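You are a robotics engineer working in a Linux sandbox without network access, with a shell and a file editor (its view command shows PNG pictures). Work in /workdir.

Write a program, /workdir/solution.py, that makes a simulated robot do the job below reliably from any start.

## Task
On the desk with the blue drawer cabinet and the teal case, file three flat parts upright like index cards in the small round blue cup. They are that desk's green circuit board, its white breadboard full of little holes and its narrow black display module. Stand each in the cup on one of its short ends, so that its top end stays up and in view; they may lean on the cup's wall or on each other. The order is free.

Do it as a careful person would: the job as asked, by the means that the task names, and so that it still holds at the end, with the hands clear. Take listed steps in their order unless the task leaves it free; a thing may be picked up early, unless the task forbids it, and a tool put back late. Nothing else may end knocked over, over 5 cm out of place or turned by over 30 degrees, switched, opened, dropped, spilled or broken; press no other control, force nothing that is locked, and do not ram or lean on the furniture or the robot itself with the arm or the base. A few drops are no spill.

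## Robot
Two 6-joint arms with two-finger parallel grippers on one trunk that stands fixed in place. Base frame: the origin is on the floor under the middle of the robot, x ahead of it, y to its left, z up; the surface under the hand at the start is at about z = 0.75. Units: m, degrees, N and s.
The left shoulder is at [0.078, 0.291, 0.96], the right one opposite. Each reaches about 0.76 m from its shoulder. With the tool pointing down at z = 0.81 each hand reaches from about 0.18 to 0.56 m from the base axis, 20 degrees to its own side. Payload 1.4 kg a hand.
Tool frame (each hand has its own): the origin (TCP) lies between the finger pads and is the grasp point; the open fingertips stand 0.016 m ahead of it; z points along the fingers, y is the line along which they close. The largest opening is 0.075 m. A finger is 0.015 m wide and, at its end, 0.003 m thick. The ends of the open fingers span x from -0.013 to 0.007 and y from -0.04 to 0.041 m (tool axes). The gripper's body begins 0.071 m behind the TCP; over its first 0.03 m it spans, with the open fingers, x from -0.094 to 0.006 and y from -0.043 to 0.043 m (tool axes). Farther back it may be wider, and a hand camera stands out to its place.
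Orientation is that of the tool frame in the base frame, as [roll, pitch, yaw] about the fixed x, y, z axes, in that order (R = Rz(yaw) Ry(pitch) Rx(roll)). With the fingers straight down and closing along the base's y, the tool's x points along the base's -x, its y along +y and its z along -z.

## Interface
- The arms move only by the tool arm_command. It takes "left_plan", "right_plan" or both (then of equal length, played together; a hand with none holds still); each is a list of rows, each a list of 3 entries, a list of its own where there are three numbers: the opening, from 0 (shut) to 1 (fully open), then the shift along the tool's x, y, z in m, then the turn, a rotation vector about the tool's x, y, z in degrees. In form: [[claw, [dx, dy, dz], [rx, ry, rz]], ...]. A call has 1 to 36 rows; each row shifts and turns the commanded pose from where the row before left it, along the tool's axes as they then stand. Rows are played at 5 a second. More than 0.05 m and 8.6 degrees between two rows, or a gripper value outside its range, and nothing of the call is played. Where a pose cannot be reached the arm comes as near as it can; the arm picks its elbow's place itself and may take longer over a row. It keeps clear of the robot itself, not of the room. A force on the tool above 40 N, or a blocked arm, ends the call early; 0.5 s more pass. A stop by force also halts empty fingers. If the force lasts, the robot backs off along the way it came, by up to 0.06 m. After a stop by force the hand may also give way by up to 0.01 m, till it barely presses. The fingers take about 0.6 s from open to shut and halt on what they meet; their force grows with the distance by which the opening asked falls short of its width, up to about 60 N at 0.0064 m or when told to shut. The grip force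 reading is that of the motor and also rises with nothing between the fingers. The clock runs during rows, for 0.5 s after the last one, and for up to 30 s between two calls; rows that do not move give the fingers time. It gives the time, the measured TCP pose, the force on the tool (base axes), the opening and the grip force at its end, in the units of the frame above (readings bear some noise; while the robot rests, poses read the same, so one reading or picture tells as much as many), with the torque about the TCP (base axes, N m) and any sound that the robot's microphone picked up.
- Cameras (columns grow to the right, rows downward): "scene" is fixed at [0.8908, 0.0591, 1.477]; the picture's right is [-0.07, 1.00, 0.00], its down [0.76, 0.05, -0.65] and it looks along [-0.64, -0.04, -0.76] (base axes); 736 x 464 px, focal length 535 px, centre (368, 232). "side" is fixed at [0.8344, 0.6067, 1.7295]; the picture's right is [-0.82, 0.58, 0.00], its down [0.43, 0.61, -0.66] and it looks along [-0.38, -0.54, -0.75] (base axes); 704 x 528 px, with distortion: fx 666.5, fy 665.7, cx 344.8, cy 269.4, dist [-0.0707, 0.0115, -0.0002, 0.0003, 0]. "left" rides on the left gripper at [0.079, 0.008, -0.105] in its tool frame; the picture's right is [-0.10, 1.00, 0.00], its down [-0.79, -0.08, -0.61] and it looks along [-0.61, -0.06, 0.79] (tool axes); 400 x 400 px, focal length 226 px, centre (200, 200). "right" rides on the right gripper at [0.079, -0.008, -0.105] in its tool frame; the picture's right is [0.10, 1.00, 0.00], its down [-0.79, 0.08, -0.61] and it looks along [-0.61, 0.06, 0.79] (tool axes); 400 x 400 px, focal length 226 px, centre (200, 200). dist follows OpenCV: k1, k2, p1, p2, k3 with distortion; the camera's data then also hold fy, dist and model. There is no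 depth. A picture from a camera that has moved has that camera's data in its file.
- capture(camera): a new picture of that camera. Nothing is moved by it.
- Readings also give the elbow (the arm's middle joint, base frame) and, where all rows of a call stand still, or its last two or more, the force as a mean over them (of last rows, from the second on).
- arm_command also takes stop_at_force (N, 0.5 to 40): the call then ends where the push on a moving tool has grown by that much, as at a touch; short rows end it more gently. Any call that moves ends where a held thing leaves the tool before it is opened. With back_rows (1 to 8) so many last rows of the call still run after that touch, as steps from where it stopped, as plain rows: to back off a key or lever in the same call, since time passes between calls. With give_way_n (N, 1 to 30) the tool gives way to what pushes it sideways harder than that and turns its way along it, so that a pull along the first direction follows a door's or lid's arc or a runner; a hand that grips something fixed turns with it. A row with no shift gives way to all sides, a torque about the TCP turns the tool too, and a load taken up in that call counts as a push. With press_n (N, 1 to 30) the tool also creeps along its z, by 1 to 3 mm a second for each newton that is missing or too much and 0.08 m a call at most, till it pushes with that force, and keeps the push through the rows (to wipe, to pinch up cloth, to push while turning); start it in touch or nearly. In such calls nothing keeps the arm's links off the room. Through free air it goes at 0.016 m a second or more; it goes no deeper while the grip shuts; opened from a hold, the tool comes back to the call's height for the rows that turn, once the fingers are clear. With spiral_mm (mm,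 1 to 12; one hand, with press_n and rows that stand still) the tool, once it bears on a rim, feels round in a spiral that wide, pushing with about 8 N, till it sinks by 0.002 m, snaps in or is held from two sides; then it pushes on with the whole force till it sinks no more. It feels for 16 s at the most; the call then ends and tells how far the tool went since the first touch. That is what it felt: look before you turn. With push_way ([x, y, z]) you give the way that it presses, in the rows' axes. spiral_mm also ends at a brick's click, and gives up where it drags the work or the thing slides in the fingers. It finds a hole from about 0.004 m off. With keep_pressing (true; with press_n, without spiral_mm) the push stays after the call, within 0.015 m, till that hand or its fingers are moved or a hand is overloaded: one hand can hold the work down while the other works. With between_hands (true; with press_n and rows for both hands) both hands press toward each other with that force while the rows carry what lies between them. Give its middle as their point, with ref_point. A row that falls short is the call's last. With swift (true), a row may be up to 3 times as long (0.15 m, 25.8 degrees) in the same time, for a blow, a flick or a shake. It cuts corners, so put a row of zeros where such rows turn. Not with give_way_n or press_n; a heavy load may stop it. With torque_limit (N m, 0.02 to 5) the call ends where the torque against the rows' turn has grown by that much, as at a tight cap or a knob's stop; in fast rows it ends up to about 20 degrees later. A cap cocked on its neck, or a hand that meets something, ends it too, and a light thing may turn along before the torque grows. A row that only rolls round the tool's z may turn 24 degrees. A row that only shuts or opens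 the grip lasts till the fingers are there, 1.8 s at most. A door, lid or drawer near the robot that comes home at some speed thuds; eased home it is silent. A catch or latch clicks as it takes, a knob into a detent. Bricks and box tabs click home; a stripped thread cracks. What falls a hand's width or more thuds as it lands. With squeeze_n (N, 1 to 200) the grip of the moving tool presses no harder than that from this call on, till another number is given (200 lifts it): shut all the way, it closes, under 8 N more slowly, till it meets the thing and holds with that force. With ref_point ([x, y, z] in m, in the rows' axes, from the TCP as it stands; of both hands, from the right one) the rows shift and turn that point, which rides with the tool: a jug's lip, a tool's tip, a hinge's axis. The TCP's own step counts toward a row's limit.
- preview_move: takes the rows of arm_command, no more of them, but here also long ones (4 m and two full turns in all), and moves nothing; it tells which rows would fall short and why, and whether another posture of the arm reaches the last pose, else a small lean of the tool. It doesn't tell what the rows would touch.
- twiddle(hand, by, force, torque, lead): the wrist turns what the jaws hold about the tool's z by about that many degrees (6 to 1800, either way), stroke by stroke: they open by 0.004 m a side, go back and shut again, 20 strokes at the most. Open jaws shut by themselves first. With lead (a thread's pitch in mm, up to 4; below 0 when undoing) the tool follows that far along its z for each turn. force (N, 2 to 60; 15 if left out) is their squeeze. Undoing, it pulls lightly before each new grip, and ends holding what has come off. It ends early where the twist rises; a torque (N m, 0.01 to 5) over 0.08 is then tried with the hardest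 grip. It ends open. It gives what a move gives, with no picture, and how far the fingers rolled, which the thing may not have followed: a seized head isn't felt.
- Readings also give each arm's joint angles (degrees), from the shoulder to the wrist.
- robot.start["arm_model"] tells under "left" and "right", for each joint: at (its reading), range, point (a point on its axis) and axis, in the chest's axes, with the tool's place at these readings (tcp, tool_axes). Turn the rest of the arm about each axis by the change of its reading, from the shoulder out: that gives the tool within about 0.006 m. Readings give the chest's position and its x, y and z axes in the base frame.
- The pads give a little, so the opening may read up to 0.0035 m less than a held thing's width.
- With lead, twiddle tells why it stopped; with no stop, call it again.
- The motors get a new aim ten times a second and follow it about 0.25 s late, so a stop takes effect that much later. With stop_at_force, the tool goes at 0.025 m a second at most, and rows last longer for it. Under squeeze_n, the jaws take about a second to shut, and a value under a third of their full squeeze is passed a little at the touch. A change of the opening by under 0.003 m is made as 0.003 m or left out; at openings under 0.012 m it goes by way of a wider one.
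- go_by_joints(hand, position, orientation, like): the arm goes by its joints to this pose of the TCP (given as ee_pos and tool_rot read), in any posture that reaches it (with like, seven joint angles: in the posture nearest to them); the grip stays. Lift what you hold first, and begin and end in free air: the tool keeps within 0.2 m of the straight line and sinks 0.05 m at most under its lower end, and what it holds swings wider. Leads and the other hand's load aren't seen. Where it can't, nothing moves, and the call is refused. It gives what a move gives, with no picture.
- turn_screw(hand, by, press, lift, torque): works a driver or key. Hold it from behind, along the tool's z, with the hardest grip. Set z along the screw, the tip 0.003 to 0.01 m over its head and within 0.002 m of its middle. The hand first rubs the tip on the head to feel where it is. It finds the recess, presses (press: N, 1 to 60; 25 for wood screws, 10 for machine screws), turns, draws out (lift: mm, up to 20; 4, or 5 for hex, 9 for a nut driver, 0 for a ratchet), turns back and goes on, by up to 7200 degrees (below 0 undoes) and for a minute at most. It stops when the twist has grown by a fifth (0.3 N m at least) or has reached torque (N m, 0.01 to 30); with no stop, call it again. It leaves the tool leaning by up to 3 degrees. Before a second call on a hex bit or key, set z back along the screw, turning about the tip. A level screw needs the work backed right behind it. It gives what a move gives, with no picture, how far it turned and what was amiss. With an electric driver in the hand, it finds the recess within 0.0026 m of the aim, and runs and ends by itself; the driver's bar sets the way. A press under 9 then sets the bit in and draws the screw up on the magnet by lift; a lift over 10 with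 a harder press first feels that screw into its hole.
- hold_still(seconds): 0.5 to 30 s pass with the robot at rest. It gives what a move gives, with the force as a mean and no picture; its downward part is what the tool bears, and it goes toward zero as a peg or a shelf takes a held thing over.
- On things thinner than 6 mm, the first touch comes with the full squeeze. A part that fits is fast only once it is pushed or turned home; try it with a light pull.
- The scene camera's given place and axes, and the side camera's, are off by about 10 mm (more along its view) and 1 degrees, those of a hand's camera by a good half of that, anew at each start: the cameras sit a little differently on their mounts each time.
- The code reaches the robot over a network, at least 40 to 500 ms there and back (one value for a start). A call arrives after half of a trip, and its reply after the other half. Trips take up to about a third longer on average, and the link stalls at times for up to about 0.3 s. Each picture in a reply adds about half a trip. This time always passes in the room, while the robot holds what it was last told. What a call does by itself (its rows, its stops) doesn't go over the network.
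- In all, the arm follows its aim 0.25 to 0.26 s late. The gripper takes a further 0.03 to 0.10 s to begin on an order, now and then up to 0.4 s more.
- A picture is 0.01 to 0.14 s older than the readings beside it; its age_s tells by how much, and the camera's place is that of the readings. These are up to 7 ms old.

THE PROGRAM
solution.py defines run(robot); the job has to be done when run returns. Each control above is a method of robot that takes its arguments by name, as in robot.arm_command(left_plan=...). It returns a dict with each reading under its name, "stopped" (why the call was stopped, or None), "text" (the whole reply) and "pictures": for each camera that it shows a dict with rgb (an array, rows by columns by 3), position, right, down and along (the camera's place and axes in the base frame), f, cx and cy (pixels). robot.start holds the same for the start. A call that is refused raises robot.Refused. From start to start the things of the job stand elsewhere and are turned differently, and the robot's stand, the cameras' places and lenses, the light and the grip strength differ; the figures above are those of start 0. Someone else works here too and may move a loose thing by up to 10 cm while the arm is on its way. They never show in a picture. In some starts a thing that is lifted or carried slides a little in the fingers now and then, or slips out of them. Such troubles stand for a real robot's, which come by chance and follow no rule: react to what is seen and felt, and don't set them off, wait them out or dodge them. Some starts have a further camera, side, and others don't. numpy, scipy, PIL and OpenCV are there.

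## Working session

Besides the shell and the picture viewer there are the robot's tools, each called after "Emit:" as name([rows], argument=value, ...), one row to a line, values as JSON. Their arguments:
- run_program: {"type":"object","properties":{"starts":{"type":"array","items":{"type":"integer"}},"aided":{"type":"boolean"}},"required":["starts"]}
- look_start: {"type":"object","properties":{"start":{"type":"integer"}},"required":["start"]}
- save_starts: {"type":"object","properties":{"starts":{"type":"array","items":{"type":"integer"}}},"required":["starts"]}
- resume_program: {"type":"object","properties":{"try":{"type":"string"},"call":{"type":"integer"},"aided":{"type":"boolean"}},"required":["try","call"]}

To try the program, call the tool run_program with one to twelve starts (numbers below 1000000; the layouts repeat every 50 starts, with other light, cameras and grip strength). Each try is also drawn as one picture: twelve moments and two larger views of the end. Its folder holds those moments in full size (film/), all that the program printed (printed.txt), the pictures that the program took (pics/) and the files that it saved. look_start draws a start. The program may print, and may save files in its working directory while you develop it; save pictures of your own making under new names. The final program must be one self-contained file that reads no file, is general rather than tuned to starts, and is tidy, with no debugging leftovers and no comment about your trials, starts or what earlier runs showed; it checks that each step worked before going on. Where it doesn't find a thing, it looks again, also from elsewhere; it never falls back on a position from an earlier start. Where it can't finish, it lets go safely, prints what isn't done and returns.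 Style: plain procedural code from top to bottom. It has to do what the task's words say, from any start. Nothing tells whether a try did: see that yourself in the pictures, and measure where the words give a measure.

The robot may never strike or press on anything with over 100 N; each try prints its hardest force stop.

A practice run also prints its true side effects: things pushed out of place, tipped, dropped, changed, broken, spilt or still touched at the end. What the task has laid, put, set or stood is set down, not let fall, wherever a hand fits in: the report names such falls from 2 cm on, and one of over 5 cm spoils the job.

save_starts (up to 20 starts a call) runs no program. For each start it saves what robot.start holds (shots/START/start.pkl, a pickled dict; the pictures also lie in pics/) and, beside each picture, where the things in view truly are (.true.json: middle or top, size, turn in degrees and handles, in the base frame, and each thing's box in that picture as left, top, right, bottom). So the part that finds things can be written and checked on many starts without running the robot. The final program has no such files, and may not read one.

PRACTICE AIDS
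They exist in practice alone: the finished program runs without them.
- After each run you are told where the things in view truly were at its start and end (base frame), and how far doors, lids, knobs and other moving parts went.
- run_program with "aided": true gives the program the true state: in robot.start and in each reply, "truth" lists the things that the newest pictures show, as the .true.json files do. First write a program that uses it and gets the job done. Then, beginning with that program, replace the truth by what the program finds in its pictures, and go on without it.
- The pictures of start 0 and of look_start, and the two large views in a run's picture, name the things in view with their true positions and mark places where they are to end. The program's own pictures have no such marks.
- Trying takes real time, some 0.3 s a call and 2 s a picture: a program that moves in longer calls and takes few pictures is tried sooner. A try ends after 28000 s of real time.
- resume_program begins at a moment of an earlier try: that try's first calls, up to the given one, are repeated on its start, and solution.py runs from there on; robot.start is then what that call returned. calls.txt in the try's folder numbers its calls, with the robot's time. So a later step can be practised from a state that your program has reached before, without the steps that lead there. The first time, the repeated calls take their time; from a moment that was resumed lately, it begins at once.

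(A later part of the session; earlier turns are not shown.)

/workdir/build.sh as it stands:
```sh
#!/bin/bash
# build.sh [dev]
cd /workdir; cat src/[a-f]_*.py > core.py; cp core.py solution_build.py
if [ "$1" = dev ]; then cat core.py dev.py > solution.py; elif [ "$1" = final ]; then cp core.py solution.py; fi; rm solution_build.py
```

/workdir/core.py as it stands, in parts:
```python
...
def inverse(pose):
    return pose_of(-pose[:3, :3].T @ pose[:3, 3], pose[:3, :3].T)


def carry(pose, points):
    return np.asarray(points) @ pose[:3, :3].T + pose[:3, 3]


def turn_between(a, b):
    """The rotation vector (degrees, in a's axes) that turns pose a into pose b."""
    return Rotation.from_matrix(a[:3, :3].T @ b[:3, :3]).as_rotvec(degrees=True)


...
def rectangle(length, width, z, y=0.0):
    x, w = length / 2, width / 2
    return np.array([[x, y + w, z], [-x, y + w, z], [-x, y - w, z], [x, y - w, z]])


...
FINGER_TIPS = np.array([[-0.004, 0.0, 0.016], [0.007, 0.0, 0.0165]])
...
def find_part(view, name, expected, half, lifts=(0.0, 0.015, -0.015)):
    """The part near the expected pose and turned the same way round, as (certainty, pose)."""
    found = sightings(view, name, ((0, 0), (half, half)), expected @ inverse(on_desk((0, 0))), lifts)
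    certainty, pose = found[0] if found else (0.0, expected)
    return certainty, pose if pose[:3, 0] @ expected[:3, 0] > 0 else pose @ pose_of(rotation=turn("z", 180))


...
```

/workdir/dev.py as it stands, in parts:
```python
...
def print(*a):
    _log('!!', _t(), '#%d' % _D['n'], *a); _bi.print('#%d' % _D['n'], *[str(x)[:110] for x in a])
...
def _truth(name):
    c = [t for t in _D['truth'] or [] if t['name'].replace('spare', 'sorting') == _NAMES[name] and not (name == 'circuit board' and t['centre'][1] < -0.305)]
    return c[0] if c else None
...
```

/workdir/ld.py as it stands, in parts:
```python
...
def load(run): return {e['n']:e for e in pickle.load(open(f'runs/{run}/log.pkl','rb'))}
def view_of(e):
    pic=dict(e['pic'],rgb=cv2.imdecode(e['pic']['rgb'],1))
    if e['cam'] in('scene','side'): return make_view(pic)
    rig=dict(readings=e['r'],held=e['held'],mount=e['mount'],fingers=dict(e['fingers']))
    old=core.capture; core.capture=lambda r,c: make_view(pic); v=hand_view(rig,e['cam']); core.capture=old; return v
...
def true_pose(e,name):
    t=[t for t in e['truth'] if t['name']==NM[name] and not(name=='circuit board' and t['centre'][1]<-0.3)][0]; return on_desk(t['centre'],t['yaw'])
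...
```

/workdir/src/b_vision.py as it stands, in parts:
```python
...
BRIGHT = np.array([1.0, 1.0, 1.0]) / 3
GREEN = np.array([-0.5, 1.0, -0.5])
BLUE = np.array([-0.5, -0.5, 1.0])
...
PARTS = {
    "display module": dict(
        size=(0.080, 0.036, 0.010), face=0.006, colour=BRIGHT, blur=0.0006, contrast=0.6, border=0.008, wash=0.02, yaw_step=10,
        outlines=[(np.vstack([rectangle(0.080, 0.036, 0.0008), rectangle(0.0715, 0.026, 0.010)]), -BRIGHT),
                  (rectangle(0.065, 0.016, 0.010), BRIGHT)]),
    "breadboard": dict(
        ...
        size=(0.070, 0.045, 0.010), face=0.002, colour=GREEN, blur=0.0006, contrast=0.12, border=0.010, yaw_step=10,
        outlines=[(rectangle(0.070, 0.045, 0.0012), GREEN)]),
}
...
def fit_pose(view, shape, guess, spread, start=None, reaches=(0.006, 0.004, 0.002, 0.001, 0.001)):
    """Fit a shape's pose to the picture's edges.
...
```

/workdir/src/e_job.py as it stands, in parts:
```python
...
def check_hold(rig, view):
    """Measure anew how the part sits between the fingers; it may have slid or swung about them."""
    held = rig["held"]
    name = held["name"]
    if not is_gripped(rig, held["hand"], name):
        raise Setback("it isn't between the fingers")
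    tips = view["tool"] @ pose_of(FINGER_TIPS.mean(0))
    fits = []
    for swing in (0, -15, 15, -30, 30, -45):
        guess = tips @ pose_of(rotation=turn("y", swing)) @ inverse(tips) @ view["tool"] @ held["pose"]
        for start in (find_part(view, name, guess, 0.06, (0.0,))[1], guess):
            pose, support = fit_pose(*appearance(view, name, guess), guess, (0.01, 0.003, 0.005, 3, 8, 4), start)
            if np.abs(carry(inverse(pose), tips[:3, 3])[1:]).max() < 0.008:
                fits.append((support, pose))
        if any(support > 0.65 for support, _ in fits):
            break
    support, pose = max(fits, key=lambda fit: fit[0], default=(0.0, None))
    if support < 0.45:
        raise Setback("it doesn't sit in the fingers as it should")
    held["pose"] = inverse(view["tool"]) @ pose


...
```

View /workdir/v/a.png

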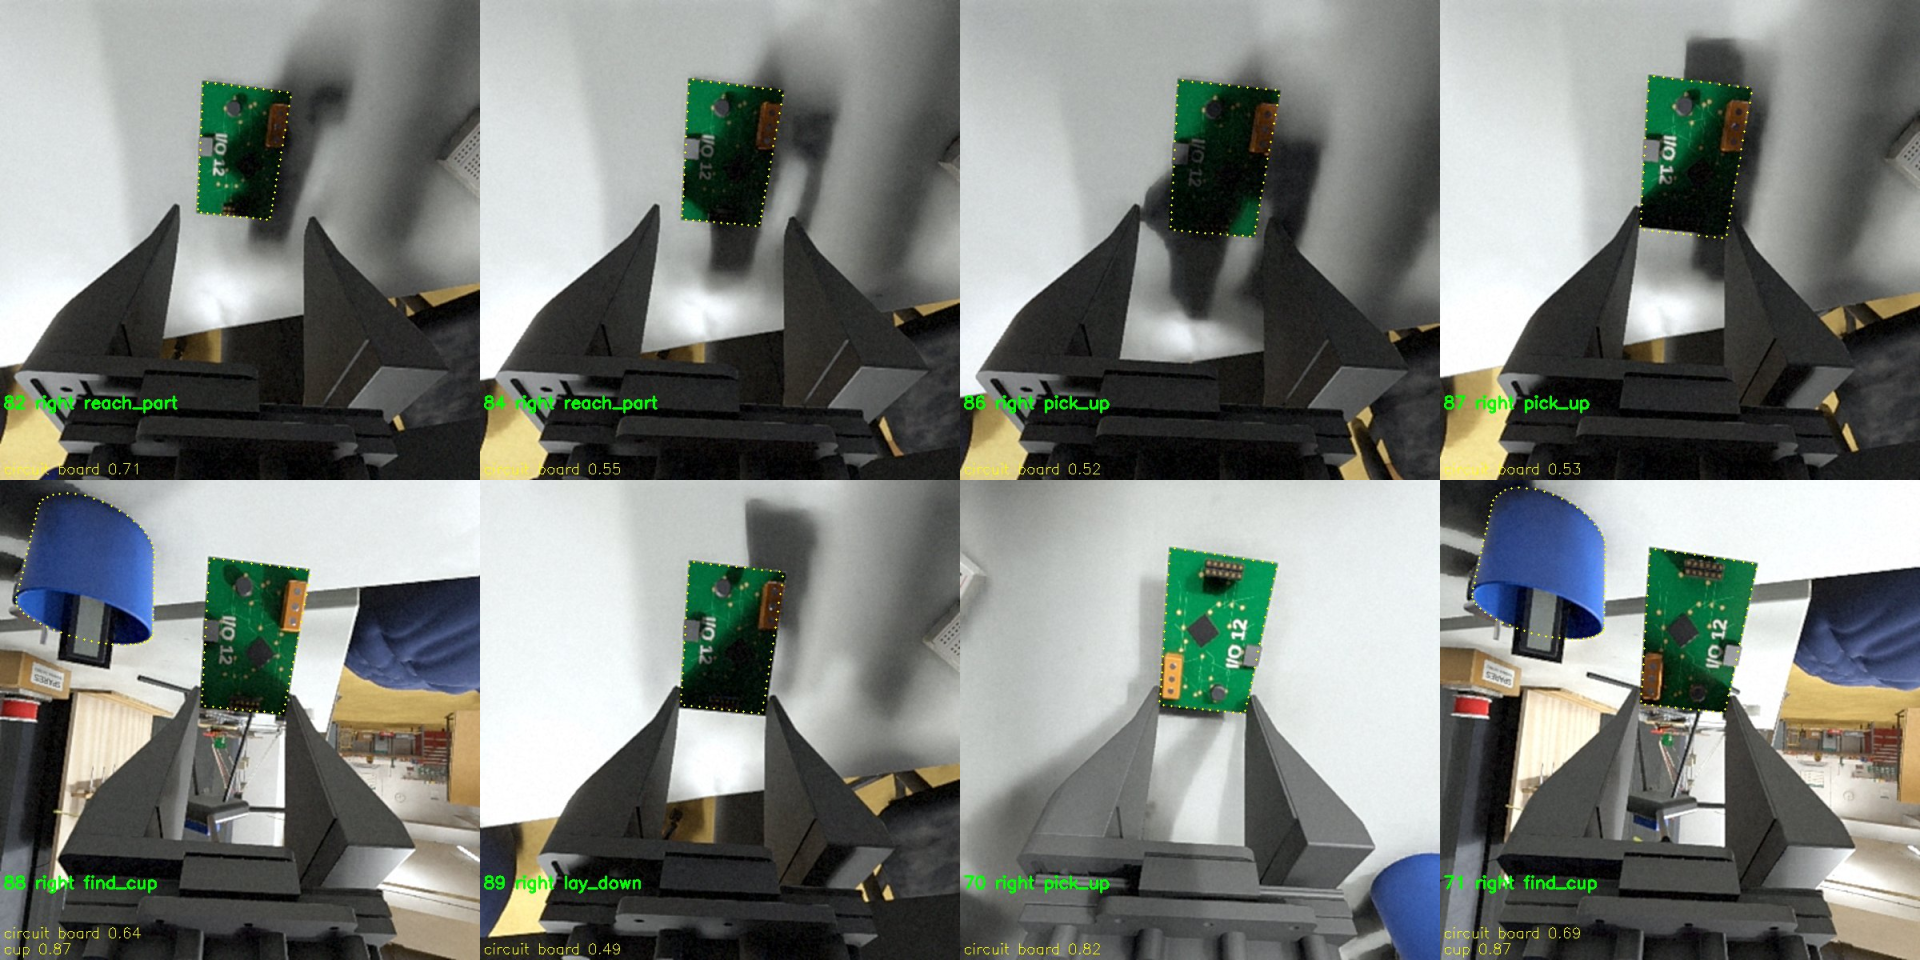

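```bash
cd /workdir && cat > e7.py <<'E'
from ld import *
L=load('006_start0')
for col in ([-.5,1,-.5],[-.9,.6,-.2],[-.8,.7,-.2],[-.8,.4,-.1]):
    PARTS['circuit board']['outlines']=[(rectangle(0.070,0.045,0.0012),np.array(col))]; print(col)
    for grp in ((70,71,72),(87,88,89),(95,96,97,98)):
        for n in grp:
            e=L[n]; v=view_of(e); g=v['tool']@L[grp[0]]['held']['pose']
            p,s=fit_pose(v,PARTS['circuit board'],g,(0.01,0.003,0.005,3,8,4)); h=inverse(v['tool'])@p
            print('  ',n,'%.2f'%s,carry(inverse(h),FINGER_TIPS[1])*1000,turn_between(L[grp[0]]['held']['pose'],h),end='')
        print()
    print('  ',*['%.2f'%find_part(view_of(L[n]),'circuit board',true_pose(L[n],'circuit board'),0.09)[0] for n in (60,61,62,63,81,82,83,84,85,86)])
E
OMP_NUM_THREADS=1 python e7.py
```

```text
[-0.5, 1, -0.5]
   70 0.82 [21.6 -0.2  1.9] [-0.3 -1.3 -1.4]   71 0.69 [21.4 -0.5  3.1] [-0.3 -0.6 -1.2]   72 0.86 [21.5 -0.3  3.4] [ 0.1 -0.  -1.2]
   87 0.52 [19.8 -0.6  0.4] [ 1.  -3.8 -0.2]   88 0.55 [20.   0.1  3.7] [ 1.  -6.2 -0.7]   89 0.43 [17.5 -1.  -2.1] [ 1.5 -6.3 -0.2]
   95 0.84 [-22.7   0.1   3. ] [ 0.1  1.7 -1.4]   96 0.71 [-22.5   0.4   4.6] [ 0.3  0.9 -1.2]   97 0.59 [-22.9   0.2   1.6] [ 0.9  4.3 -1.5]   98 0.64 [-23.1   0.6   1.4] [ 0.9  4.3 -1. ]
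   0.57 0.52 0.46 0.45 0.60 0.49 0.44 0.37 0.41 0.31
[-0.9, 0.6, -0.2]
   70 0.88 [21.5 -0.3  2.2] [-0.6  0.5 -1.2]   71 0.96 [21.5 -0.3  2.5] [-0.6  0.9 -1.2]   72 0.88 [21.5 -0.2  2.6] [-0.1  0.7 -1.2]
   87 0.82 [19.6  0.   4.2] [ 0.6  0.6 -0.7]   88 0.82 [19.1 -0.2  5. ] [-0.1  0.9 -0.5]   89 0.82 [17.9 -0.1  7.6] [-0.4  1.1 -0.7]
   95 0.86 [-22.4   0.4   3.8] [ 0.5 -0.8 -1.1]   96 0.96 [-22.4   0.4   4. ] [ 0.9 -1.  -1.1]   97 0.84 [-22.4   0.3   4.1] [-0.4 -0.8 -1.1]   98 0.84 [-22.5   0.2   4.1] [ 0.  -1.  -1.2]
   0.68 0.53 0.49 0.46 0.65 0.52 0.56 0.57 0.55 0.43
[-0.8, 0.7, -0.2]
   70 0.88 [21.5 -0.3  1.9] [-0.8 -0.2 -1.2]   71 0.94 [21.5 -0.3  2.6] [-0.6  0.7 -1.2]   72 0.88 [21.5 -0.3  2.8] [-0.1  0.5 -1.2]
   87 0.82 [19.7  0.   4.1] [ 0.9  0.3 -0.7]   88 0.82 [19.2 -0.2  5. ] [ 0.2  0.1 -0.5]   89 0.80 [18.1 -0.1  7.7] [-0.2  0.4 -0.6]
   95 0.88 [-22.5   0.4   3.6] [ 0.4 -0.2 -1.1]   96 0.94 [-22.4   0.4   4. ] [ 0.9 -0.7 -1.1]   97 0.84 [-22.5   0.3   4. ] [ 0.1 -0.5 -1.2]   98 0.86 [-22.6   0.3   4. ] [-0.1 -0.5 -1.1]
   0.66 0.53 0.51 0.46 0.61 0.55 0.55 0.56 0.54 0.45
[-0.8, 0.4, -0.1]
   70 0.84 [21.5 -0.2  2.4] [-0.1  0.7 -1.3]   71 0.96 [21.5 -0.3  2.5] [-0.6  0.9 -1.2]   72 0.88 [21.5 -0.2  2.5] [-0.   0.7 -1.2]
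   87 0.80 [19.6  0.   4.2] [ 0.5  0.7 -0.8]   88 0.84 [19.  -0.2  5. ] [-0.2  1.1 -0.5]   89 0.82 [17.9 -0.1  7.6] [-0.6  1.5 -0.8]
   95 0.86 [-22.4   0.3   3.9] [ 0.2 -1.  -1.1]   96 0.96 [-22.4   0.3   4. ] [ 0.9 -1.1 -1.1]   97 0.84 [-22.4   0.3   4.1] [-0.4 -0.9 -1.1]   98 0.84 [-22.5   0.2   4.1] [-0.  -1.1 -1.1]
   0.70 0.53 0.49 0.46 0.65 0.52 0.59 0.57 0.57 0.43
```

```bash
cd /workdir && python - <<'E'
def sub(f,a,b):
    s=open(f).read(); assert s.count(a)==1,(f,a,s.count(a)); open(f,'w').write(s.replace(a,b))
sub('src/b_vision.py','outlines=[(rectangle(0.070, 0.045, 0.0012), GREEN)]','outlines=[(rectangle(0.070, 0.045, 0.0012), 0.75 * GREEN - 0.5 * BRIGHT + [-0.35, 0, 0.35])]')
sub('src/b_vision.py','0.75 * GREEN - 0.5 * BRIGHT + [-0.35, 0, 0.35]','GREEN')
sub('src/b_vision.py','GREEN = np.array([-0.5, 1.0, -0.5])','GREEN = np.array([-0.9, 0.6, -0.2])')
sub('src/e_job.py','[1:]).max() < 0.008','[1:]).max() < 0.012')
E
./build.sh dev
```

```text
(no output)
```

Emit:
run_program(starts=[0,18,2,3], aided=true)

```text
start 0: the program ran to its end; ended at 11 s after 5 calls; force stops 0; side effects: none; picture: runs/007_start0/film.png
truly, at the start (base frame, m): breadboard middle [0.348, -0.161, 0.754], turned -42.0 degrees; spare cup top [0.55, 0.162, 0.754], turned -6.0 degrees; controller board middle [0.475, 0.031, 0.755], turned 172.0 degrees; display module middle [0.576, 0.048, 0.755], turned -173.0 degrees; controller board middle [0.46, -0.334, 0.755], turned 170.0 degrees; quadcopter propeller middle [0.525, 0.375, 1.052], turned to 0.0 degrees (shut 0.0, open 360.0); screwdriver middle [0.406, -0.417, 0.761], turned 164.0 degrees; robot wheel middle [0.645, -0.081, 0.762], turned -156.0 degrees; sorting cup middle [0.55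, 0.162, 0.78], turned -6.0 degrees; servo middle [0.398, -0.492, 0.764], turned 176.0 degrees; wire reel middle [0.469, -0.515, 0.768], turned 166.0 degrees; stepper motor middle [0.636, 0.195, 0.779], turned -169.0 degrees; robot wheel middle [0.739, -0.081, 0.762], turned 173.0 degrees; drone motor middle [0.676, 0.09, 0.767], turned -172.0 degrees
truly, at the end (base frame, m): breadboard middle [0.348, -0.161, 0.754], turned -42.0 degrees; spare cup top [0.55, 0.162, 0.754], turned -6.0 degrees; controller board middle [0.475, 0.031, 0.755], turned 172.0 degrees; display module middle [0.576, 0.048, 0.755], turned -173.0 degrees; quadcopter propeller middle [0.525, 0.375, 1.052], turned to 0.0 degrees (shut 0.0, open 360.0)
truly, parts that move: quadcopter propeller turns from 0 (shut) to 360 (open) degrees: 0 at the start, 0 to 0 on the way, 0 at the end
1, in <lambda>
    _wrap('survey', lambda r, s, rig, name, *a, **k: _log(_t(), 'survey #%d' % _D['n'], name, r[0], (r[1][:2, 3] * 1000).round(), round(heading_of(r[1][:3, 0])), _true(name)))
                                                                                                                                                                  ~~~~~^^^^^^
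  File "solution.py", line 1200, in _true
    return '' if t is None else 'TRUE %s yaw %s tilt %s' % (t['centre'], t.get('yaw'), t.get('tilt'))
                                                            ~^^^^^^^^^^
KeyError: 'centre'

#1  cpu 3 {'right': 0.56, 'left': 0.46}

start 18: the program ran to its end; ended at 14 s after 5 calls; force stops 0; side effects: none; picture: runs/007_start18/film.png
truly, at the start (base frame, m): breadboard middle [0.316, -0.231, 0.754], turned -67.0 degrees; spare cup top [0.331, 0.182, 0.754], turned 40.0 degrees; controller board middle [0.288, -0.036, 0.755], turned 37.0 degrees; display module middle [0.397, -0.01, 0.755], turned -34.0 degrees; sorting cup middle [0.331, 0.182, 0.78], turned 40.0 degrees; robot wheel middle [0.511, -0.081, 0.762], turned -156.0 degrees; controller board middle [0.46, -0.334, 0.755], turned 170.0 degrees; stepper motor middle [0.501, 0.195, 0.779], turned -169.0 degrees; drone motor middle [0.542, 0.09, 0.767], turned -172.0 degrees; robot wheel middle [0.605, -0.081, 0.762], turned 173.0 degrees; quadcopter propeller middle [0.525, 0.375, 1.052], turned to 0.0 degrees (shut 0.0, open 360.0); screwdriver middle [0.406, -0.417, 0.761], turned 164.0 degrees; drone motor middle [0.597, 0.091, 0.767], turned 176.0 degrees; servo middle [0.398, -0.492, 0.764], turned 176.0 degrees
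truly, at the end (base frame, m): breadboard middle [0.316, -0.231, 0.754], turned -67.0 degrees; spare cup top [0.331, 0.182, 0.754], turned 40.0 degrees; controller board middle [0.288, -0.036, 0.755], turned 37.0 degrees; display module middle [0.397, -0.01, 0.755], turned -34.0 degrees; quadcopter propeller middle [0.525, 0.375, 1.052], turned to 0.0 degrees (shut 0.0, open 360.0); sorting cup middle [0.331, 0.182, 0.78], turned 40.0 degrees
truly, parts that move: quadcopter propeller turns from 0 (shut) to 360 (open) degrees: 0 at the start, 0 to 0 on the way, 0 at the end
1, in <lambda>
    _wrap('survey', lambda r, s, rig, name, *a, **k: _log(_t(), 'survey #%d' % _D['n'], name, r[0], (r[1][:2, 3] * 1000).round(), round(heading_of(r[1][:3, 0])), _true(name)))
                                                                                                                                                                  ~~~~~^^^^^^
  File "solution.py", line 1200, in _true
    return '' if t is None else 'TRUE %s yaw %s tilt %s' % (t['centre'], t.get('yaw'), t.get('tilt'))
                                                            ~^^^^^^^^^^
KeyError: 'centre'

#1  cpu 3 {'right': 0.56, 'left': 0.66}

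start 2: the program ran to its end; ended at 14 s after 5 calls; force stops 0; side effects: none; picture: runs/007_start2/film.png
truly, at the start (base frame, m): breadboard middle [0.355, -0.082, 0.754], turned -20.0 degrees; spare cup top [0.407, 0.176, 0.754], turned 30.0 degrees; controller board middle [0.341, 0.048, 0.755], turned 30.0 degrees; display module middle [0.483, -0.149, 0.755], turned 19.0 degrees; sorting cup middle [0.407, 0.176, 0.78], turned 30.0 degrees; controller board middle [0.46, -0.334, 0.755], turned 170.0 degrees; quadcopter propeller middle [0.525, 0.375, 1.052], turned to 0.0 degrees (shut 0.0, open 360.0); stepper motor middle [0.61, 0.195, 0.779], turned -169.0 degrees; robot wheel middle [0.619, -0.081, 0.762], turned -156.0 degrees; screwdriver middle [0.406, -0.417, 0.761], turned 164.0 degrees; drone motor middle [0.651, 0.09, 0.767], turned -172.0 degrees; servo middle [0.398, -0.492, 0.764], turned 176.0 degrees; robot wheel middle [0.713, -0.081, 0.762], turned 173.0 degrees; drone motor middle [0.706, 0.091, 0.767], turned 176.0 degrees
truly, at the end (base frame, m): breadboard middle [0.355, -0.082, 0.754], turned -20.0 degrees; spare cup top [0.407, 0.176, 0.754], turned 30.0 degrees; controller board middle [0.341, 0.048, 0.755], turned 30.0 degrees; display module middle [0.483, -0.149, 0.755], turned 19.0 degrees; quadcopter propeller middle [0.525, 0.375, 1.052], turned to 0.0 degrees (shut 0.0, open 360.0); sorting cup middle [0.407, 0.176, 0.78], turned 30.0 degrees
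truly, parts that move: quadcopter propeller turns from 0 (shut) to 360 (open) degrees: 0 at the start, 0 to 0 on the way, 0 at the end
1, in <lambda>
    _wrap('survey', lambda r, s, rig, name, *a, **k: _log(_t(), 'survey #%d' % _D['n'], name, r[0], (r[1][:2, 3] * 1000).round(), round(heading_of(r[1][:3, 0])), _true(name)))
                                                                                                                                                                  ~~~~~^^^^^^
  File "solution.py", line 1200, in _true
    return '' if t is None else 'TRUE %s yaw %s tilt %s' % (t['centre'], t.get('yaw'), t.get('tilt'))
                                                            ~^^^^^^^^^^
KeyError: 'centre'

#1  cpu 3 {'right': 0.59, 'left': 0.37}

start 3: the program ran to its end; ended at 16 s after 5 calls; force stops 0; side effects: none; picture: runs/007_start3/film.png
truly, at the start (base frame, m): breadboard middle [0.329, -0.33, 0.754], turned 134.0 degrees; spare cup top [0.5, -0.076, 0.754], turned -114.0 degrees; controller board middle [0.316, -0.051, 0.755], turned -108.0 degrees; display module middle [0.366, -0.18, 0.755], turned 115.0 degrees; controller board middle [0.46, -0.384, 0.755], turned 170.0 degrees; screwdriver middle [0.406, -0.467, 0.761], turned 164.0 degrees; servo middle [0.398, -0.542, 0.764], turned 176.0 degrees; wire reel middle [0.469, -0.565, 0.768], turned 166.0 degrees; sorting cup middle [0.5, -0.076, 0.78], turned -114.0 degrees; robot wheel middle [0.587, -0.25, 0.762], turned -156.0 degrees; stepper motor middle [0.578, 0.025, 0.779], turned -169.0 degrees; drone motor middle [0.618, -0.079, 0.767], turned -172.0 degrees; robot wheel middle [0.681, -0.25, 0.762], turned 173.0 degrees; quadcopter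 propeller middle [0.525, 0.325, 1.052], turned to 0.0 degrees (shut 0.0, open 360.0); servo middle [0.458, -0.807, 0.899], turned -119.0 degrees; drone motor middle [0.673, -0.078, 0.767], turned 176.0 degrees
truly, at the end (base frame, m): breadboard middle [0.329, -0.33, 0.754], turned 134.0 degrees; spare cup top [0.5, -0.076, 0.754], turned -114.0 degrees; controller board middle [0.316, -0.051, 0.755], turned -108.0 degrees; display module middle [0.366, -0.18, 0.755], turned 115.0 degrees; quadcopter propeller middle [0.525, 0.325, 1.052], turned to 0.0 degrees (shut 0.0, open 360.0)
truly, parts that move: quadcopter propeller turns from 0 (shut) to 360 (open) degrees: 0 at the start, 0 to 0 on the way, 0 at the end
1, in <lambda>
    _wrap('survey', lambda r, s, rig, name, *a, **k: _log(_t(), 'survey #%d' % _D['n'], name, r[0], (r[1][:2, 3] * 1000).round(), round(heading_of(r[1][:3, 0])), _true(name)))
                                                                                                                                                                  ~~~~~^^^^^^
  File "solution.py", line 1200, in _true
    return '' if t is None else 'TRUE %s yaw %s tilt %s' % (t['centre'], t.get('yaw'), t.get('tilt'))
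                                                            ~^^^^^^^^^^
KeyError: 'centre'

#1  cpu 3 {'right': 0.39, 'left': 0.66}
```

```bash
cd /workdir && sed -i "s/t\['name'\].replace('spare', 'sorting') == _NAMES\[name\] and not (name == 'circuit board' and t\['centre'\]\[1\] < -0.305)/t['name'] == _NAMES[name] and not (name == 'circuit board' and t['centre'][0] == 0.46 and t['centre'][1] < -0.25)/" dev.py && grep -n "0.46" dev.py | cut -c1-200; ./build.sh dev
```

```text
15:    c = [t for t in _D['truth'] or [] if t['name'] == _NAMES[name] and not (name == 'circuit board' and t['centre'][0] == 0.46 and t['centre'][1] < -0.25)]
```

Emit:
run_program(starts=[0,18,2], aided=true)

```text
start 0: the program ran to its end; ended at 996 s after 609 calls; force stops 0; side effects: none; picture: runs/008_start0/film.png
truly, at the start (base frame, m): breadboard middle [0.348, -0.161, 0.754], turned -42.0 degrees; spare cup top [0.55, 0.162, 0.754], turned -6.0 degrees; controller board middle [0.475, 0.031, 0.755], turned 172.0 degrees; display module middle [0.576, 0.048, 0.755], turned -173.0 degrees; controller board middle [0.46, -0.334, 0.755], turned 170.0 degrees; quadcopter propeller middle [0.525, 0.375, 1.052], turned to 0.0 degrees (shut 0.0, open 360.0); screwdriver middle [0.406, -0.417, 0.761], turned 164.0 degrees; robot wheel middle [0.645, -0.081, 0.762], turned -156.0 degrees; sorting cup middle [0.55, 0.162, 0.78], turned -6.0 degrees; servo middle [0.398, -0.492, 0.764], turned 176.0 degrees; wire reel middle [0.469, -0.515, 0.768], turned 166.0 degrees; stepper motor middle [0.636, 0.195, 0.779], turned -169.0 degrees; robot wheel middle [0.739, -0.081, 0.762], turned 173.0 degrees; drone motor middle [0.676, 0.09, 0.767], turned -172.0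 degrees
truly, at the end (base frame, m): breadboard middle [0.562, 0.177, 0.796], turned -126.0 degrees; spare cup top [0.553, 0.164, 0.754], turned -6.0 degrees; controller board middle [0.553, 0.166, 0.789], turned 44.0 degrees; display module middle [0.455, -0.124, 0.755], turned -98.0 degrees; quadcopter propeller middle [0.525, 0.375, 1.052], turned to 0.0 degrees (shut 0.0, open 360.0)
truly, parts that move: quadcopter propeller turns from 0 (shut) to 360 (open) degrees: 0 at the start, 0 to 0 on the way, 0 at the end; quadcopter propeller turns from 0 (shut) to 360 (open) degrees: 0 at the start, 0 to 0 on the way, 0 at the end; quadcopter propeller turns from 0 (shut) to 360 (open) degrees: 0 at the start, 0 to 0 on the way, 0 at the end
#2 display module: things lie elsewhere than on the map
#11 display module: the right arm was stopped: stopped in row 5 (right hand): the held thing left the tool; the co
#14 display module: it is no longer where it was
#34 display module: something is in the hand's way
#47 display module: something is in the hand's way
#54 breadboard: the right arm was stopped: stopped in row 4 (right hand): the held thing left the tool; the comman
#83 circuit board: something is in the hand's way
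#92 circuit board: the right arm was stopped: stopped in row 14 (right hand): the held thing left the tool; the co
#104 circuit board: something is in the hand's way
#119 not filed: ['display module']
#119  d:m d:m d:d d:m d:f d:f b:f b:f c:m c:f c:f c:d c:f c:f cpu 63 {'right': 0.75, 'left': 0.46}

start 18: the program ran to its end; ended at 661 s after 319 calls; force stops 0; side effects: none; picture: runs/008_start18/film.png
truly, at the start (base frame, m): breadboard middle [0.316, -0.231, 0.754], turned -67.0 degrees; spare cup top [0.331, 0.182, 0.754], turned 40.0 degrees; controller board middle [0.288, -0.036, 0.755], turned 37.0 degrees; display module middle [0.397, -0.01, 0.755], turned -34.0 degrees; sorting cup middle [0.331, 0.182, 0.78], turned 40.0 degrees; robot wheel middle [0.511, -0.081, 0.762], turned -156.0 degrees; controller board middle [0.46, -0.334, 0.755], turned 170.0 degrees; stepper motor middle [0.501, 0.195, 0.779], turned -169.0 degrees; drone motor middle [0.542, 0.09, 0.767], turned -172.0 degrees; robot wheel middle [0.605, -0.081, 0.762], turned 173.0 degrees; quadcopter propeller middle [0.525, 0.375, 1.052], turned to 0.0 degrees (shut 0.0, open 360.0); screwdriver middle [0.406, -0.417, 0.761], turned 164.0 degrees; drone motor middle [0.597, 0.091, 0.767], turned 176.0 degrees; servo middle [0.398, -0.492, 0.764], turned 176.0 degrees
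truly, at the end (base frame, m): breadboard middle [0.289, -0.321, 0.754], turned -70.0 degrees; spare cup top [0.331, 0.182, 0.754], turned 40.0 degrees; controller board middle [0.327, 0.174, 0.787], turned -121.0 degrees; display module middle [0.343, 0.203, 0.794], turned 60.0 degrees; quadcopter propeller middle [0.525, 0.375, 1.052], turned to 0.0 degrees (shut 0.0, open 360.0); sorting cup middle [0.331, 0.182, 0.78], turned 40.0 degrees
truly, parts that move: quadcopter propeller turns from 0 (shut) to 360 (open) degrees: 0 at the start, 0 to 0 on the way, 0 at the end
#2 display module: things lie elsewhere than on the map
#50 breadboard: the cup was lost from view
#68 not filed: ['breadboard']
#68  d:f b:d b:d b:d b:d b:d b:d b:f c:f cpu 47 {'right': 0.73, 'left': 0.66}

start 2: the program ran to its end; ended at 475 s after 268 calls; force stops 0; side effects: none; picture: runs/008_start2/film.png
truly, at the start (base frame, m): breadboard middle [0.355, -0.082, 0.754], turned -20.0 degrees; spare cup top [0.407, 0.176, 0.754], turned 30.0 degrees; controller board middle [0.341, 0.048, 0.755], turned 30.0 degrees; display module middle [0.483, -0.149, 0.755], turned 19.0 degrees; sorting cup middle [0.407, 0.176, 0.78], turned 30.0 degrees; controller board middle [0.46, -0.334, 0.755], turned 170.0 degrees; quadcopter propeller middle [0.525, 0.375, 1.052], turned to 0.0 degrees (shut 0.0, open 360.0); stepper motor middle [0.61, 0.195, 0.779], turned -169.0 degrees; robot wheel middle [0.619, -0.081, 0.762], turned -156.0 degrees; screwdriver middle [0.406, -0.417, 0.761], turned 164.0 degrees; drone motor middle [0.651, 0.09, 0.767], turned -172.0 degrees; servo middle [0.398, -0.492, 0.764], turned 176.0 degrees; robot wheel middle [0.713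, -0.081, 0.762], turned 173.0 degrees; drone motor middle [0.706, 0.091, 0.767], turned 176.0 degrees
truly, at the end (base frame, m): breadboard middle [0.415, 0.188, 0.796], turned 55.0 degrees; spare cup top [0.408, 0.177, 0.754], turned 30.0 degrees; controller board middle [0.404, 0.173, 0.789], turned 64.0 degrees; display module middle [0.42, 0.197, 0.794], turned -125.0 degrees; quadcopter propeller middle [0.525, 0.375, 1.052], turned to 0.0 degrees (shut 0.0, open 360.0); sorting cup middle [0.408, 0.177, 0.78], turned 30.0 degrees
truly, parts that move: quadcopter propeller turns from 0 (shut) to 360 (open) degrees: 0 at the start, 0 to 0 on the way, 0 at the end
#57 not filed: []
#57  d:m d:f b:f c:m c:f cpu 23 {'right': 0.81, 'left': 0.37}
```

```bash
cd /workdir; cut -c1-170 runs/008_start0/log.txt | head -150
```

```text
[ 11.1] survey #1 cup scene [548. 140.] 3 
filing ('right', 42.05502550854373) 0
[ 21.2]    #2 cup [552.8 174.5 759.5] axis [-2.  -0.4] sup 0.72 TRUE [0.55, 0.162, 0.78] yaw -6.0 tilt 0
!! [ 21.2] #2 display module: things lie elsewhere than on the map
[ 29.5] survey #3 cup scene [553. 174.] 6 
filing ('right', 55.91414965631265) 12
[ 41.3]    #4 cup [552.2 173.9 759.4] axis [-2.2 -0.9] sup 0.97 TRUE [0.55, 0.162, 0.78] yaw -6.0 tilt 0
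[ 50.4] survey #5 display module scene [580.  61.] 8 TRUE [0.576, 0.048, 0.755] yaw -173.0 tilt 0
STEP move right 2.5 q [ 39.  69.  49.  27. -18. -25.] lean 38 to [385. -20.]
[ 64.3]    #6 find 0.69 [-0.  -4.2  0.8][ 0.7 -0.9  0. ] sup 0.98
[ 71.8]    #7 find 0.61 [-3.8 -3.2  5.8][ 0.1 -0.8 -0.5] sup 0.89
[ 76.3]    #8 find 0.58 [-1.3  1.5  0.2][ 0.1 -0.   0.1] sup 0.90
[ 80.7]    #9 find 0.56 [-0.1  0.4  0.2][-0.1  0.1  0. ] sup 0.90
[ 88.5]    touch off [ 1.7  1.5 -1.9] [-0.2 -1.   0.4] F [-3.8, -4.0, 1.5]
[ 88.5]    #10 find 0.46 [-2.3 -0.6 -0.8][-0.3  0.4 -0.1] sup 0.87
[ 91.8]    fingers 0.0352 moved [ 0.  -0.8 -0.1]
[ 94.7]    #11 hold change [1.7 0.1 0.7][-0.4  0.9 -0.7] sup 0.75 w 0.0352 tip [-17.1  -0.3  -1. ]
!! [ 96.5] #11 display module: the right arm was stopped: stopped in row 5 (right hand): the held thing left the tool; the commanded pose is now the measured one
[107.5] survey #12 display module scene [558.  91.] 40 TRUE [0.554, 0.082, 0.755] yaw -141.0 tilt 0
STEP move right 2.6 q [38. 65. 59. 18.  2.  2.] lean 38 to [435. -70.]
[122.5]    #13 find 0.76 [1.4 1.5 0.5][-0.  -0.9 -0.3] sup 0.94
[129.7]    #14 find 0.37 [ 24.1 -73.    6.9][-0.9 -1.1 -4.8] sup 0.70
!! [129.7] #14 display module: it is no longer where it was
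[132.2]    fingers 0.0675 moved [-1.  -0.6 -1.6]
[146.5] survey #15 display module scene [626.  59.] 36 TRUE [0.621, 0.047, 0.755] yaw -145.0 tilt 0
STEP drag right 4.5 q [ 27.  72.  52.  16.   3. -86.] lean 40 to [598.   6.]
[159.6]    #16 find 0.79 [-4.4 -7.1  1. ][-0.6 -0.8 -0.7] sup 0.98
[166.8]    #17 find 0.48 [-3.1  3.6  4.9][-1.4 -0.6 -0.2] sup 0.80
[168.2]    #18 find 0.47 [-0.1  0.5  0.6][-0.6 -0.  -0.1] sup 0.77
[175.9]    touch off [2.3 1.  4. ] [-0.8  0.   0. ] F [-0.9, 0.0, 3.4]
[183.1]    fingers 0.0121 moved [1.5 1.  2.1]
[194.4] survey #19 display module scene [596.   5.] 37 TRUE [0.59, 0.002, 0.755] yaw -145.0 tilt 0
STEP move right 2.3 q [29. 66. 57. 19.  5.  6.] lean 38 to [ 460. -120.]
[207.2]    #20 find 0.77 [ 3.4  5.2 -0.4][-0.5 -0.5 -0.4] sup 0.95
[214.0]    #21 find 0.67 [-6.  -2.1  5.7][-0.6 -0.8 -0.3] sup 0.92
[216.8]    #22 find 0.63 [-0.2 -0.2  0.6][ 0.  -0.1 -0. ] sup 0.92
[226.5]    touch off [ 1.5  0.8 -2.1] [-0.  -0.3  0.1] F [-7.5, -3.0, 4.4]
[226.5]    #23 find 0.49 [-1.3  0.6 -1.5][-0.5  0.1 -0.1] sup 0.89
[229.7]    fingers 0.035 moved [0.2 0.2 0.2]
[232.5]    #24 hold change [-0.3  0.3  0.8][-0.2  0.6 -0.1] sup 0.80 w 0.035 tip [ 2.8 -0.3 -0.8]
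[239.2]    #25 hold change [ 0.3 -0.   0. ][ 0.  -0.2  0. ] sup 0.80 w 0.035 tip [ 2.5 -0.3 -0.8]
[249.1]    touch off [ 1.   0.3 -8.3] [ 0.1 -0.1 -0.1] F [-0.9, -0.5, 4.9]
[251.6]    fingers 0.0477 moved [-4.2  0.5  0.5]
[255.8]    fingers 0.0601 moved [-0.1  0.5  0.3]
[265.6] survey #26 display module scene [ 460. -117.] 84 TRUE [0.454, -0.122, 0.755] yaw -97.0 tilt 0
STEP file right 0.0 q [  10.   42.  102.   32.   13. -106.] lean 14 to 
[275.2]    #27 find 0.87 [-5.   2.4 -3.3][-1.9  1.9 -0.3] sup 0.99
[283.0]    #28 find 0.88 [0.4 2.3 3.2][-1.1  0.5 -0.1] sup 1.00
[285.6]    #29 find 0.85 [1.6 1.4 0.2][ 0.  -0.5  0.3] sup 0.97
[288.9]    #30 find 0.88 [-1.3 -0.9 -0.3][-0.1  0.  -0.2] sup 0.98
[293.7]    touch off [0.8 0.3 1. ] [-0.2  0.1 -0. ] F [0.4, 0.6, 3.6]
[293.7]    #31 find 0.79 [-0.8  0.5 -0.6][-0.  -0.5 -0. ] sup 0.92
[296.6]    fingers 0.0352 moved [-1.   1.1 -0.1]
[299.1]    #32 hold change [ 0.1  0.4 -1.4][0.1 1.3 1.1] sup 1.00 w 0.0352 tip [-21.9   0.    3.1]
[307.3]    #33 cup [551.6 174.  759.7] axis [-2.1 -0.7] sup 0.95 TRUE [0.55, 0.162, 0.78] yaw -6.0 tilt 0
[307.3]    #33 hold change [-0.5 -0.4 -3. ][ 0.8  3.9 -1. ] sup 1.00 w 0.0352 tip [-21.8   0.2   4.7]
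[312.0]    #34 hold change [-0.2 -0.  -0.2][-0.1  0.7  0. ] sup 1.00 w 0.0352 tip [-21.7   0.2   4.6]
[312.0]    #34 file_part fit cup 0.87 change [-4.  -5.7 -0.1][-0.2  0.4  0. ]
!! [316.1] #34 display module: something is in the hand's way
[331.1]    #35 hold change [ 0.  -0.   0.6][-0.3 -1.   0. ] sup 1.00 w 0.0352 tip [-21.7   0.2   4.3]
[337.7]    touch off [ 2.3  0.7 -3. ] [-0.7  0.3 -0.1] F [-2.3, -0.1, 4.5]
[340.3]    fingers 0.0482 moved [ 1.2 -0.1  0.4]
[344.7]    fingers 0.0601 moved [ 0.7 -0.2  0.3]
[355.4] survey #36 display module scene [ 459. -123.] 82 TRUE [0.456, -0.123, 0.755] yaw -99.0 tilt 0
STEP file right 0.2 q [34. 68. 51. 68. -7. 48.] lean 10 to 
[368.0]    #37 find 0.81 [ 4.9  1.7 -1.1][-2.8 -1.5  0.4] sup 0.90
[374.9]    #38 find 0.83 [-2.   2.2  2.4][-1.1 -1.  -0.1] sup 1.00
[377.4]    #39 find 0.77 [ 0.3 -0.4  0.4][-0.1 -0.  -0.1] sup 0.98
[384.0]    touch off [0.3 0.3 0.2] [ 0.1 -0.1  0. ] F [-4.7, -3.8, 2.7]
[384.0]    #40 find 0.74 [-0.7  0.6 -0.8][0.1 0.8 0.1] sup 1.00
[387.1]    fingers 0.0352 moved [ 0.4 -0.4  0.1]
[389.7]    #41 hold change [ 0.   0.6 -1.4][ 0.5  1.  -0.4] sup 0.99 w 0.0352 tip [22.4 -0.5  3.2]
[395.2]    #42 cup [551.9 173.8 759.5] axis [-2.1 -0.8] sup 0.95 TRUE [0.55, 0.162, 0.78] yaw -6.0 tilt 0
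[395.2]    #42 hold change [ 0.   0.  -0.3][-0.1  0.6 -0.1] sup 0.99 w 0.0352 tip [-22.4   0.4   3.2]
[398.7]    #43 hold change [-0.1 -0.  -0.6][-0.1 -0.2  0. ] sup 0.93 w 0.0352 tip [-22.3   0.4   3.9]
[398.7]    #43 file_part fit cup 0.64 change [-3.9 -3.7  0.8][ 0.3  0.5 -0. ]
[402.0]    #44 hold change [0.1 0.  0.7][ 0.2  0.2 -0. ] sup 0.99 w 0.0352 tip [-22.4   0.4   3.2]
[402.0]    #44 file_part fit cup 0.54 change [-0.8  2.3 -0.5][-0.3 -0.2  0. ]
[406.5]    #45 file_part fit cup 0.87 change [0.7 0.7 0.5][ 0.3 -0.2  0. ]
[410.8]    #46 file_part fit cup 0.57 change [-0.5 -1.6 -3.5][-0.1 -0.4  0. ]
[413.2]    #47 file_part fit cup 0.76 change [-0.8 -0.8  4.1][ 0.3 -0.6  0. ]
!! [415.4] #47 display module: something is in the hand's way
[424.8]    #48 hold change [ 0. -0.  0.][-0.  -0.2  0.2] sup 0.98 w 0.0352 tip [-22.4   0.4   3.2]
[432.8]    touch off [ 1.1  0.3 -4.3] [ 0.1 -0.2  0. ] F [2.5, 1.0, 3.1]
[435.4]    fingers 0.0482 moved [-0.2 -0.1  0. ]
[439.8]    fingers 0.0603 moved [1.4 0.5 1.7]
[454.1] survey #49 breadboard scene [ 349. -158.] 138 TRUE [0.348, -0.161, 0.754] yaw -42.0 tilt 0
STEP file right 0.0 q [ 10.  43. 101.  45.  11. -51.] lean 14 to 
[462.8]    #50 find 0.55 [-1.9  1.9  1.7][-0.2  2.2  0.7] sup 0.92
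[468.4]    #51 find 0.87 [ 1.6  1.5 -0.5][-0.3  0.8  0.2] sup 1.00
[473.0]    #52 find 0.76 [ 1.1 -0.5 -0.4][-0.3 -0.1  0.1] sup 1.00
[478.0]    touch off [-0.4  0.6 -1.2] [0.  0.1 0.1] F [-3.0, -0.7, 4.6]
[478.0]    #53 find 0.79 [-0.4  0.2 -0.3][-0.3 -0.1 -0.1] sup 1.00
[481.2]    fingers 0.0541 moved [ 0.7  0.2 -0.2]
[483.8]    #54 hold change [0.3 0.3 0.8][-0.3  0.5  0.7] sup 1.00 w 0.0541 tip [-23.6  -0.    1.2]
!! [486.8] #54 breadboard: the right arm was stopped: stopped in row 4 (right hand): the held thing left the tool; the commanded pose is now the measured one
[488.4]    fingers 0.0121 moved [ 0.   0.1 -0.1]
[497.5] survey #55 breadboard scene [ 374. -160.] 139 TRUE [0.373, -0.161, 0.754] yaw -41.0 tilt 0
STEP file right 0.0 q [ 44.  30. 125.  24. -14.  95.] lean 14 to 
[506.7]    #56 find 0.48 [ 3.1 -4.   3.1][-1.1 -2.3  0.9] sup 0.91
[512.6]    #57 find 0.81 [1.2 1.3 0.2][-1.9 -0.9 -0.3] sup 0.98
[516.2]    #58 find 0.67 [-0.5  0.6 -0.2][ 1.8  0.2 -0. ] sup 0.89
[521.1]    touch off [-0.  -0.4 -1.6] [-0.1  0.1  0.2] F [-4.6, -2.8, 6.6]
[521.1]    #59 find 0.52 [ 0.5 -0.1 -0.6][-0.5  0.6  0.1] sup 0.87
[524.1]    fingers 0.0541 moved [ 2.6  1.5 -0.2]
[526.5]    #60 hold change [0.  0.5 0.9][-0.1 -0.1 -0.8] sup 0.87 w 0.0541 tip [21.8 -0.2  1.2]
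[533.3]    #61 cup [554.  171.7 759.8] axis [-2.  -0.9] sup 0.94 TRUE [0.55, 0.162, 0.78] yaw -6.0 tilt 0
[533.3]    #61 hold change [-0.3  0.3 -3.5][0.4 5.  0.5] sup 0.97 w 0.0541 tip [-21.9   0.1   2.8]
[539.2]    #62 hold change [ 3.8  0.  -2.6][0.1 2.6 0. ] sup 0.97 w 0.0539 tip [-25.9   0.1   4.2]
[539.2]    #62 file_part fit cup 0.48 change [-1.5 -0.4  0.1][-0.1 -0.   0. ]
[544.5]    #63 hold change [-0.  0.  0.][ 0.2  0.3 -0. ] sup 0.97 w 0.0539 tip [-25.9   0.1   4.1]
[544.5]    #63 file_part fit cup 0.35 change [-2.2  1.7  0.2][ 0.2  0.2 -0. ]
[549.2]    #64 file_part fit cup 0.67 change [ 0.2 -0.6  0.5][-0.1 -0.2  0. ]
[553.4]    #65 file_part fit cup 0.71 change [ 0.2 -0.4  0.3][ 0.2 -0.3  0. ]
[554.5]    #66 file_part fit cup 0.61 change [-0.2 -0.6 -0.2][ 0.  -0.1  0. ]
[559.1]    #67 file_part fit cup 0.90 change [-1.  -0.9 -1.2][ 0.1  0.  -0. ]
[561.4]    #68 file_part fit cup 0.93 change [ 0.8  0.2 -0. ][-0.1 -0.7  0. ]
[565.7]    touch off [1.4 1.  0.7] [ 0.1 -0.8 -0.2] F [-2.4, -2.4, 2.2]
[568.7]    fingers 0.066 moved [-0.3  0.5  0.9]
[574.9]    #69 cup [554.4 175.8 760.5] axis [-2.2 -1.1] sup 0.78 TRUE [0.553, 0.164, 0.78] yaw -6.0 tilt 0
[574.9]    #69 stands_in_cup fit breadboard 0.68 change [-3.2 -0.1  4.5][-1.6 -0.6 -0.3]
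[574.9] FILED breadboard TRUE [0.562, 0.177, 0.796] yaw -124.0 tilt 80
[583.8] survey #70 circuit board scene [476.  40.] -7 TRUE [0.475, 0.031, 0.755] yaw 172.0 tilt 0
STEP move right 2.0 q [ 43.  60.  64.  37. -21. -46.] lean 28 to [360.   5.]
[595.6]    #71 find 0.69 [ 0.8 -3.   2.1][0.8 0.5 0.4] sup 0.95
[602.7]    #72 find 0.58 [-1.6 -1.6  4.8][ 0.6 -0.4 -0.7] sup 0.84
[607.1]    #73 find 0.62 [-0.6 -0.2 -0.8][-0.1 -0.1 -0.1] sup 0.83
[613.9]    touch off [-0.   0.1 -2.7] [ 0.   0.  -0.2] F [0.3, -1.2, 3.2]
[613.9]    #74 find 0.58 [-2.   1.  -0.4][-0.2 -0.2  0.2] sup 0.79
[616.7]    fingers 0.0451 moved [0.9 0.8 0.1]
[619.5]    #75 hold change [-0.9 -0.   2.3][-0.2  0.2 -0.1] sup 0.93 w 0.0451 tip [ 3.   0.1 -2.2]
[624.3]    #76 hold change [ 0.1  0.  -0. ][-0. -0. -0.] sup 0.93 w 0.0451 tip [ 3.   0.  -2.2]
[631.9]    touch off [ 0.9  0.1 -5.3] [-0.2 -0.2  0. ] F [-1.7, -2.4, 3.7]
[634.9]    fingers 0.057 moved [0.  0.2 0.3]
[639.3]    fingers 0.0691 moved [0.  0.4 0.5]
[650.3] survey #77 circuit board scene [362.  -4.] 167 TRUE [0.361, -0.008, 0.755] yaw 166.0 tilt 0
STEP file right 0.0 q [ 33.  68.  52.  70.  10. -45.] lean 14 to 
[660.9]    #78 find 0.68 [ 1.4 -1.  -0.4][-0.7 -1.3  0.1] sup 0.90
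[668.2]    #79 find 0.63 [0.2 3.5 3.1][-1.1 -2.6 -0.1] sup 0.86
[671.9]    #80 find 0.65 [ 0.7 -0.1 -0.7][-0.7 -0.1  0.2] sup 0.86
[676.5]    touch off [0.  0.1 2.3] [-0.1  0.  -0.1] F [3.0, 1.5, 4.3]
[676.5]    #81 find 0.64 [ 0.2 -0.6 -0.6][-0.3  0.4  0.1] sup 0.84
[679.3]    fingers 0.0453 moved [-1.8 -1.1 -0.3]
[681.9]    #82 hold change [-0.  -0.9 -2.7][ 0.2  0.2 -1.5] sup 0.88 w 0.0453 tip [-20.7   0.4   4.8]
[688.5]    #83 cup [554.5 176.  759.8] axis [-2.2 -1.6] sup 0.75 TRUE [0.553, 0.164, 0.78] yaw -6.0 tilt 0
[688.5]    #83 hold change [-0.1  0.  -0.1][ 0.  -0.2 -0.1] sup 0.94 w 0.0453 tip [-20.6   0.3   5. ]
!! [692.1] #83 circuit board: something is in the hand's way
[701.9]    #84 hold change [ 0.1 -0.   0. ][-0.1  0.3  0.1] sup 0.88 w 0.0453 tip [-20.7   0.4   4.9]
[708.7]    touch off [-1.2  0.7 -3.8] [-0.4  0.4 -0.1] F [4.1, 2.5, 3.4]
[711.3]    fingers 0.0572 moved [1.2 1.6 0.3]
```

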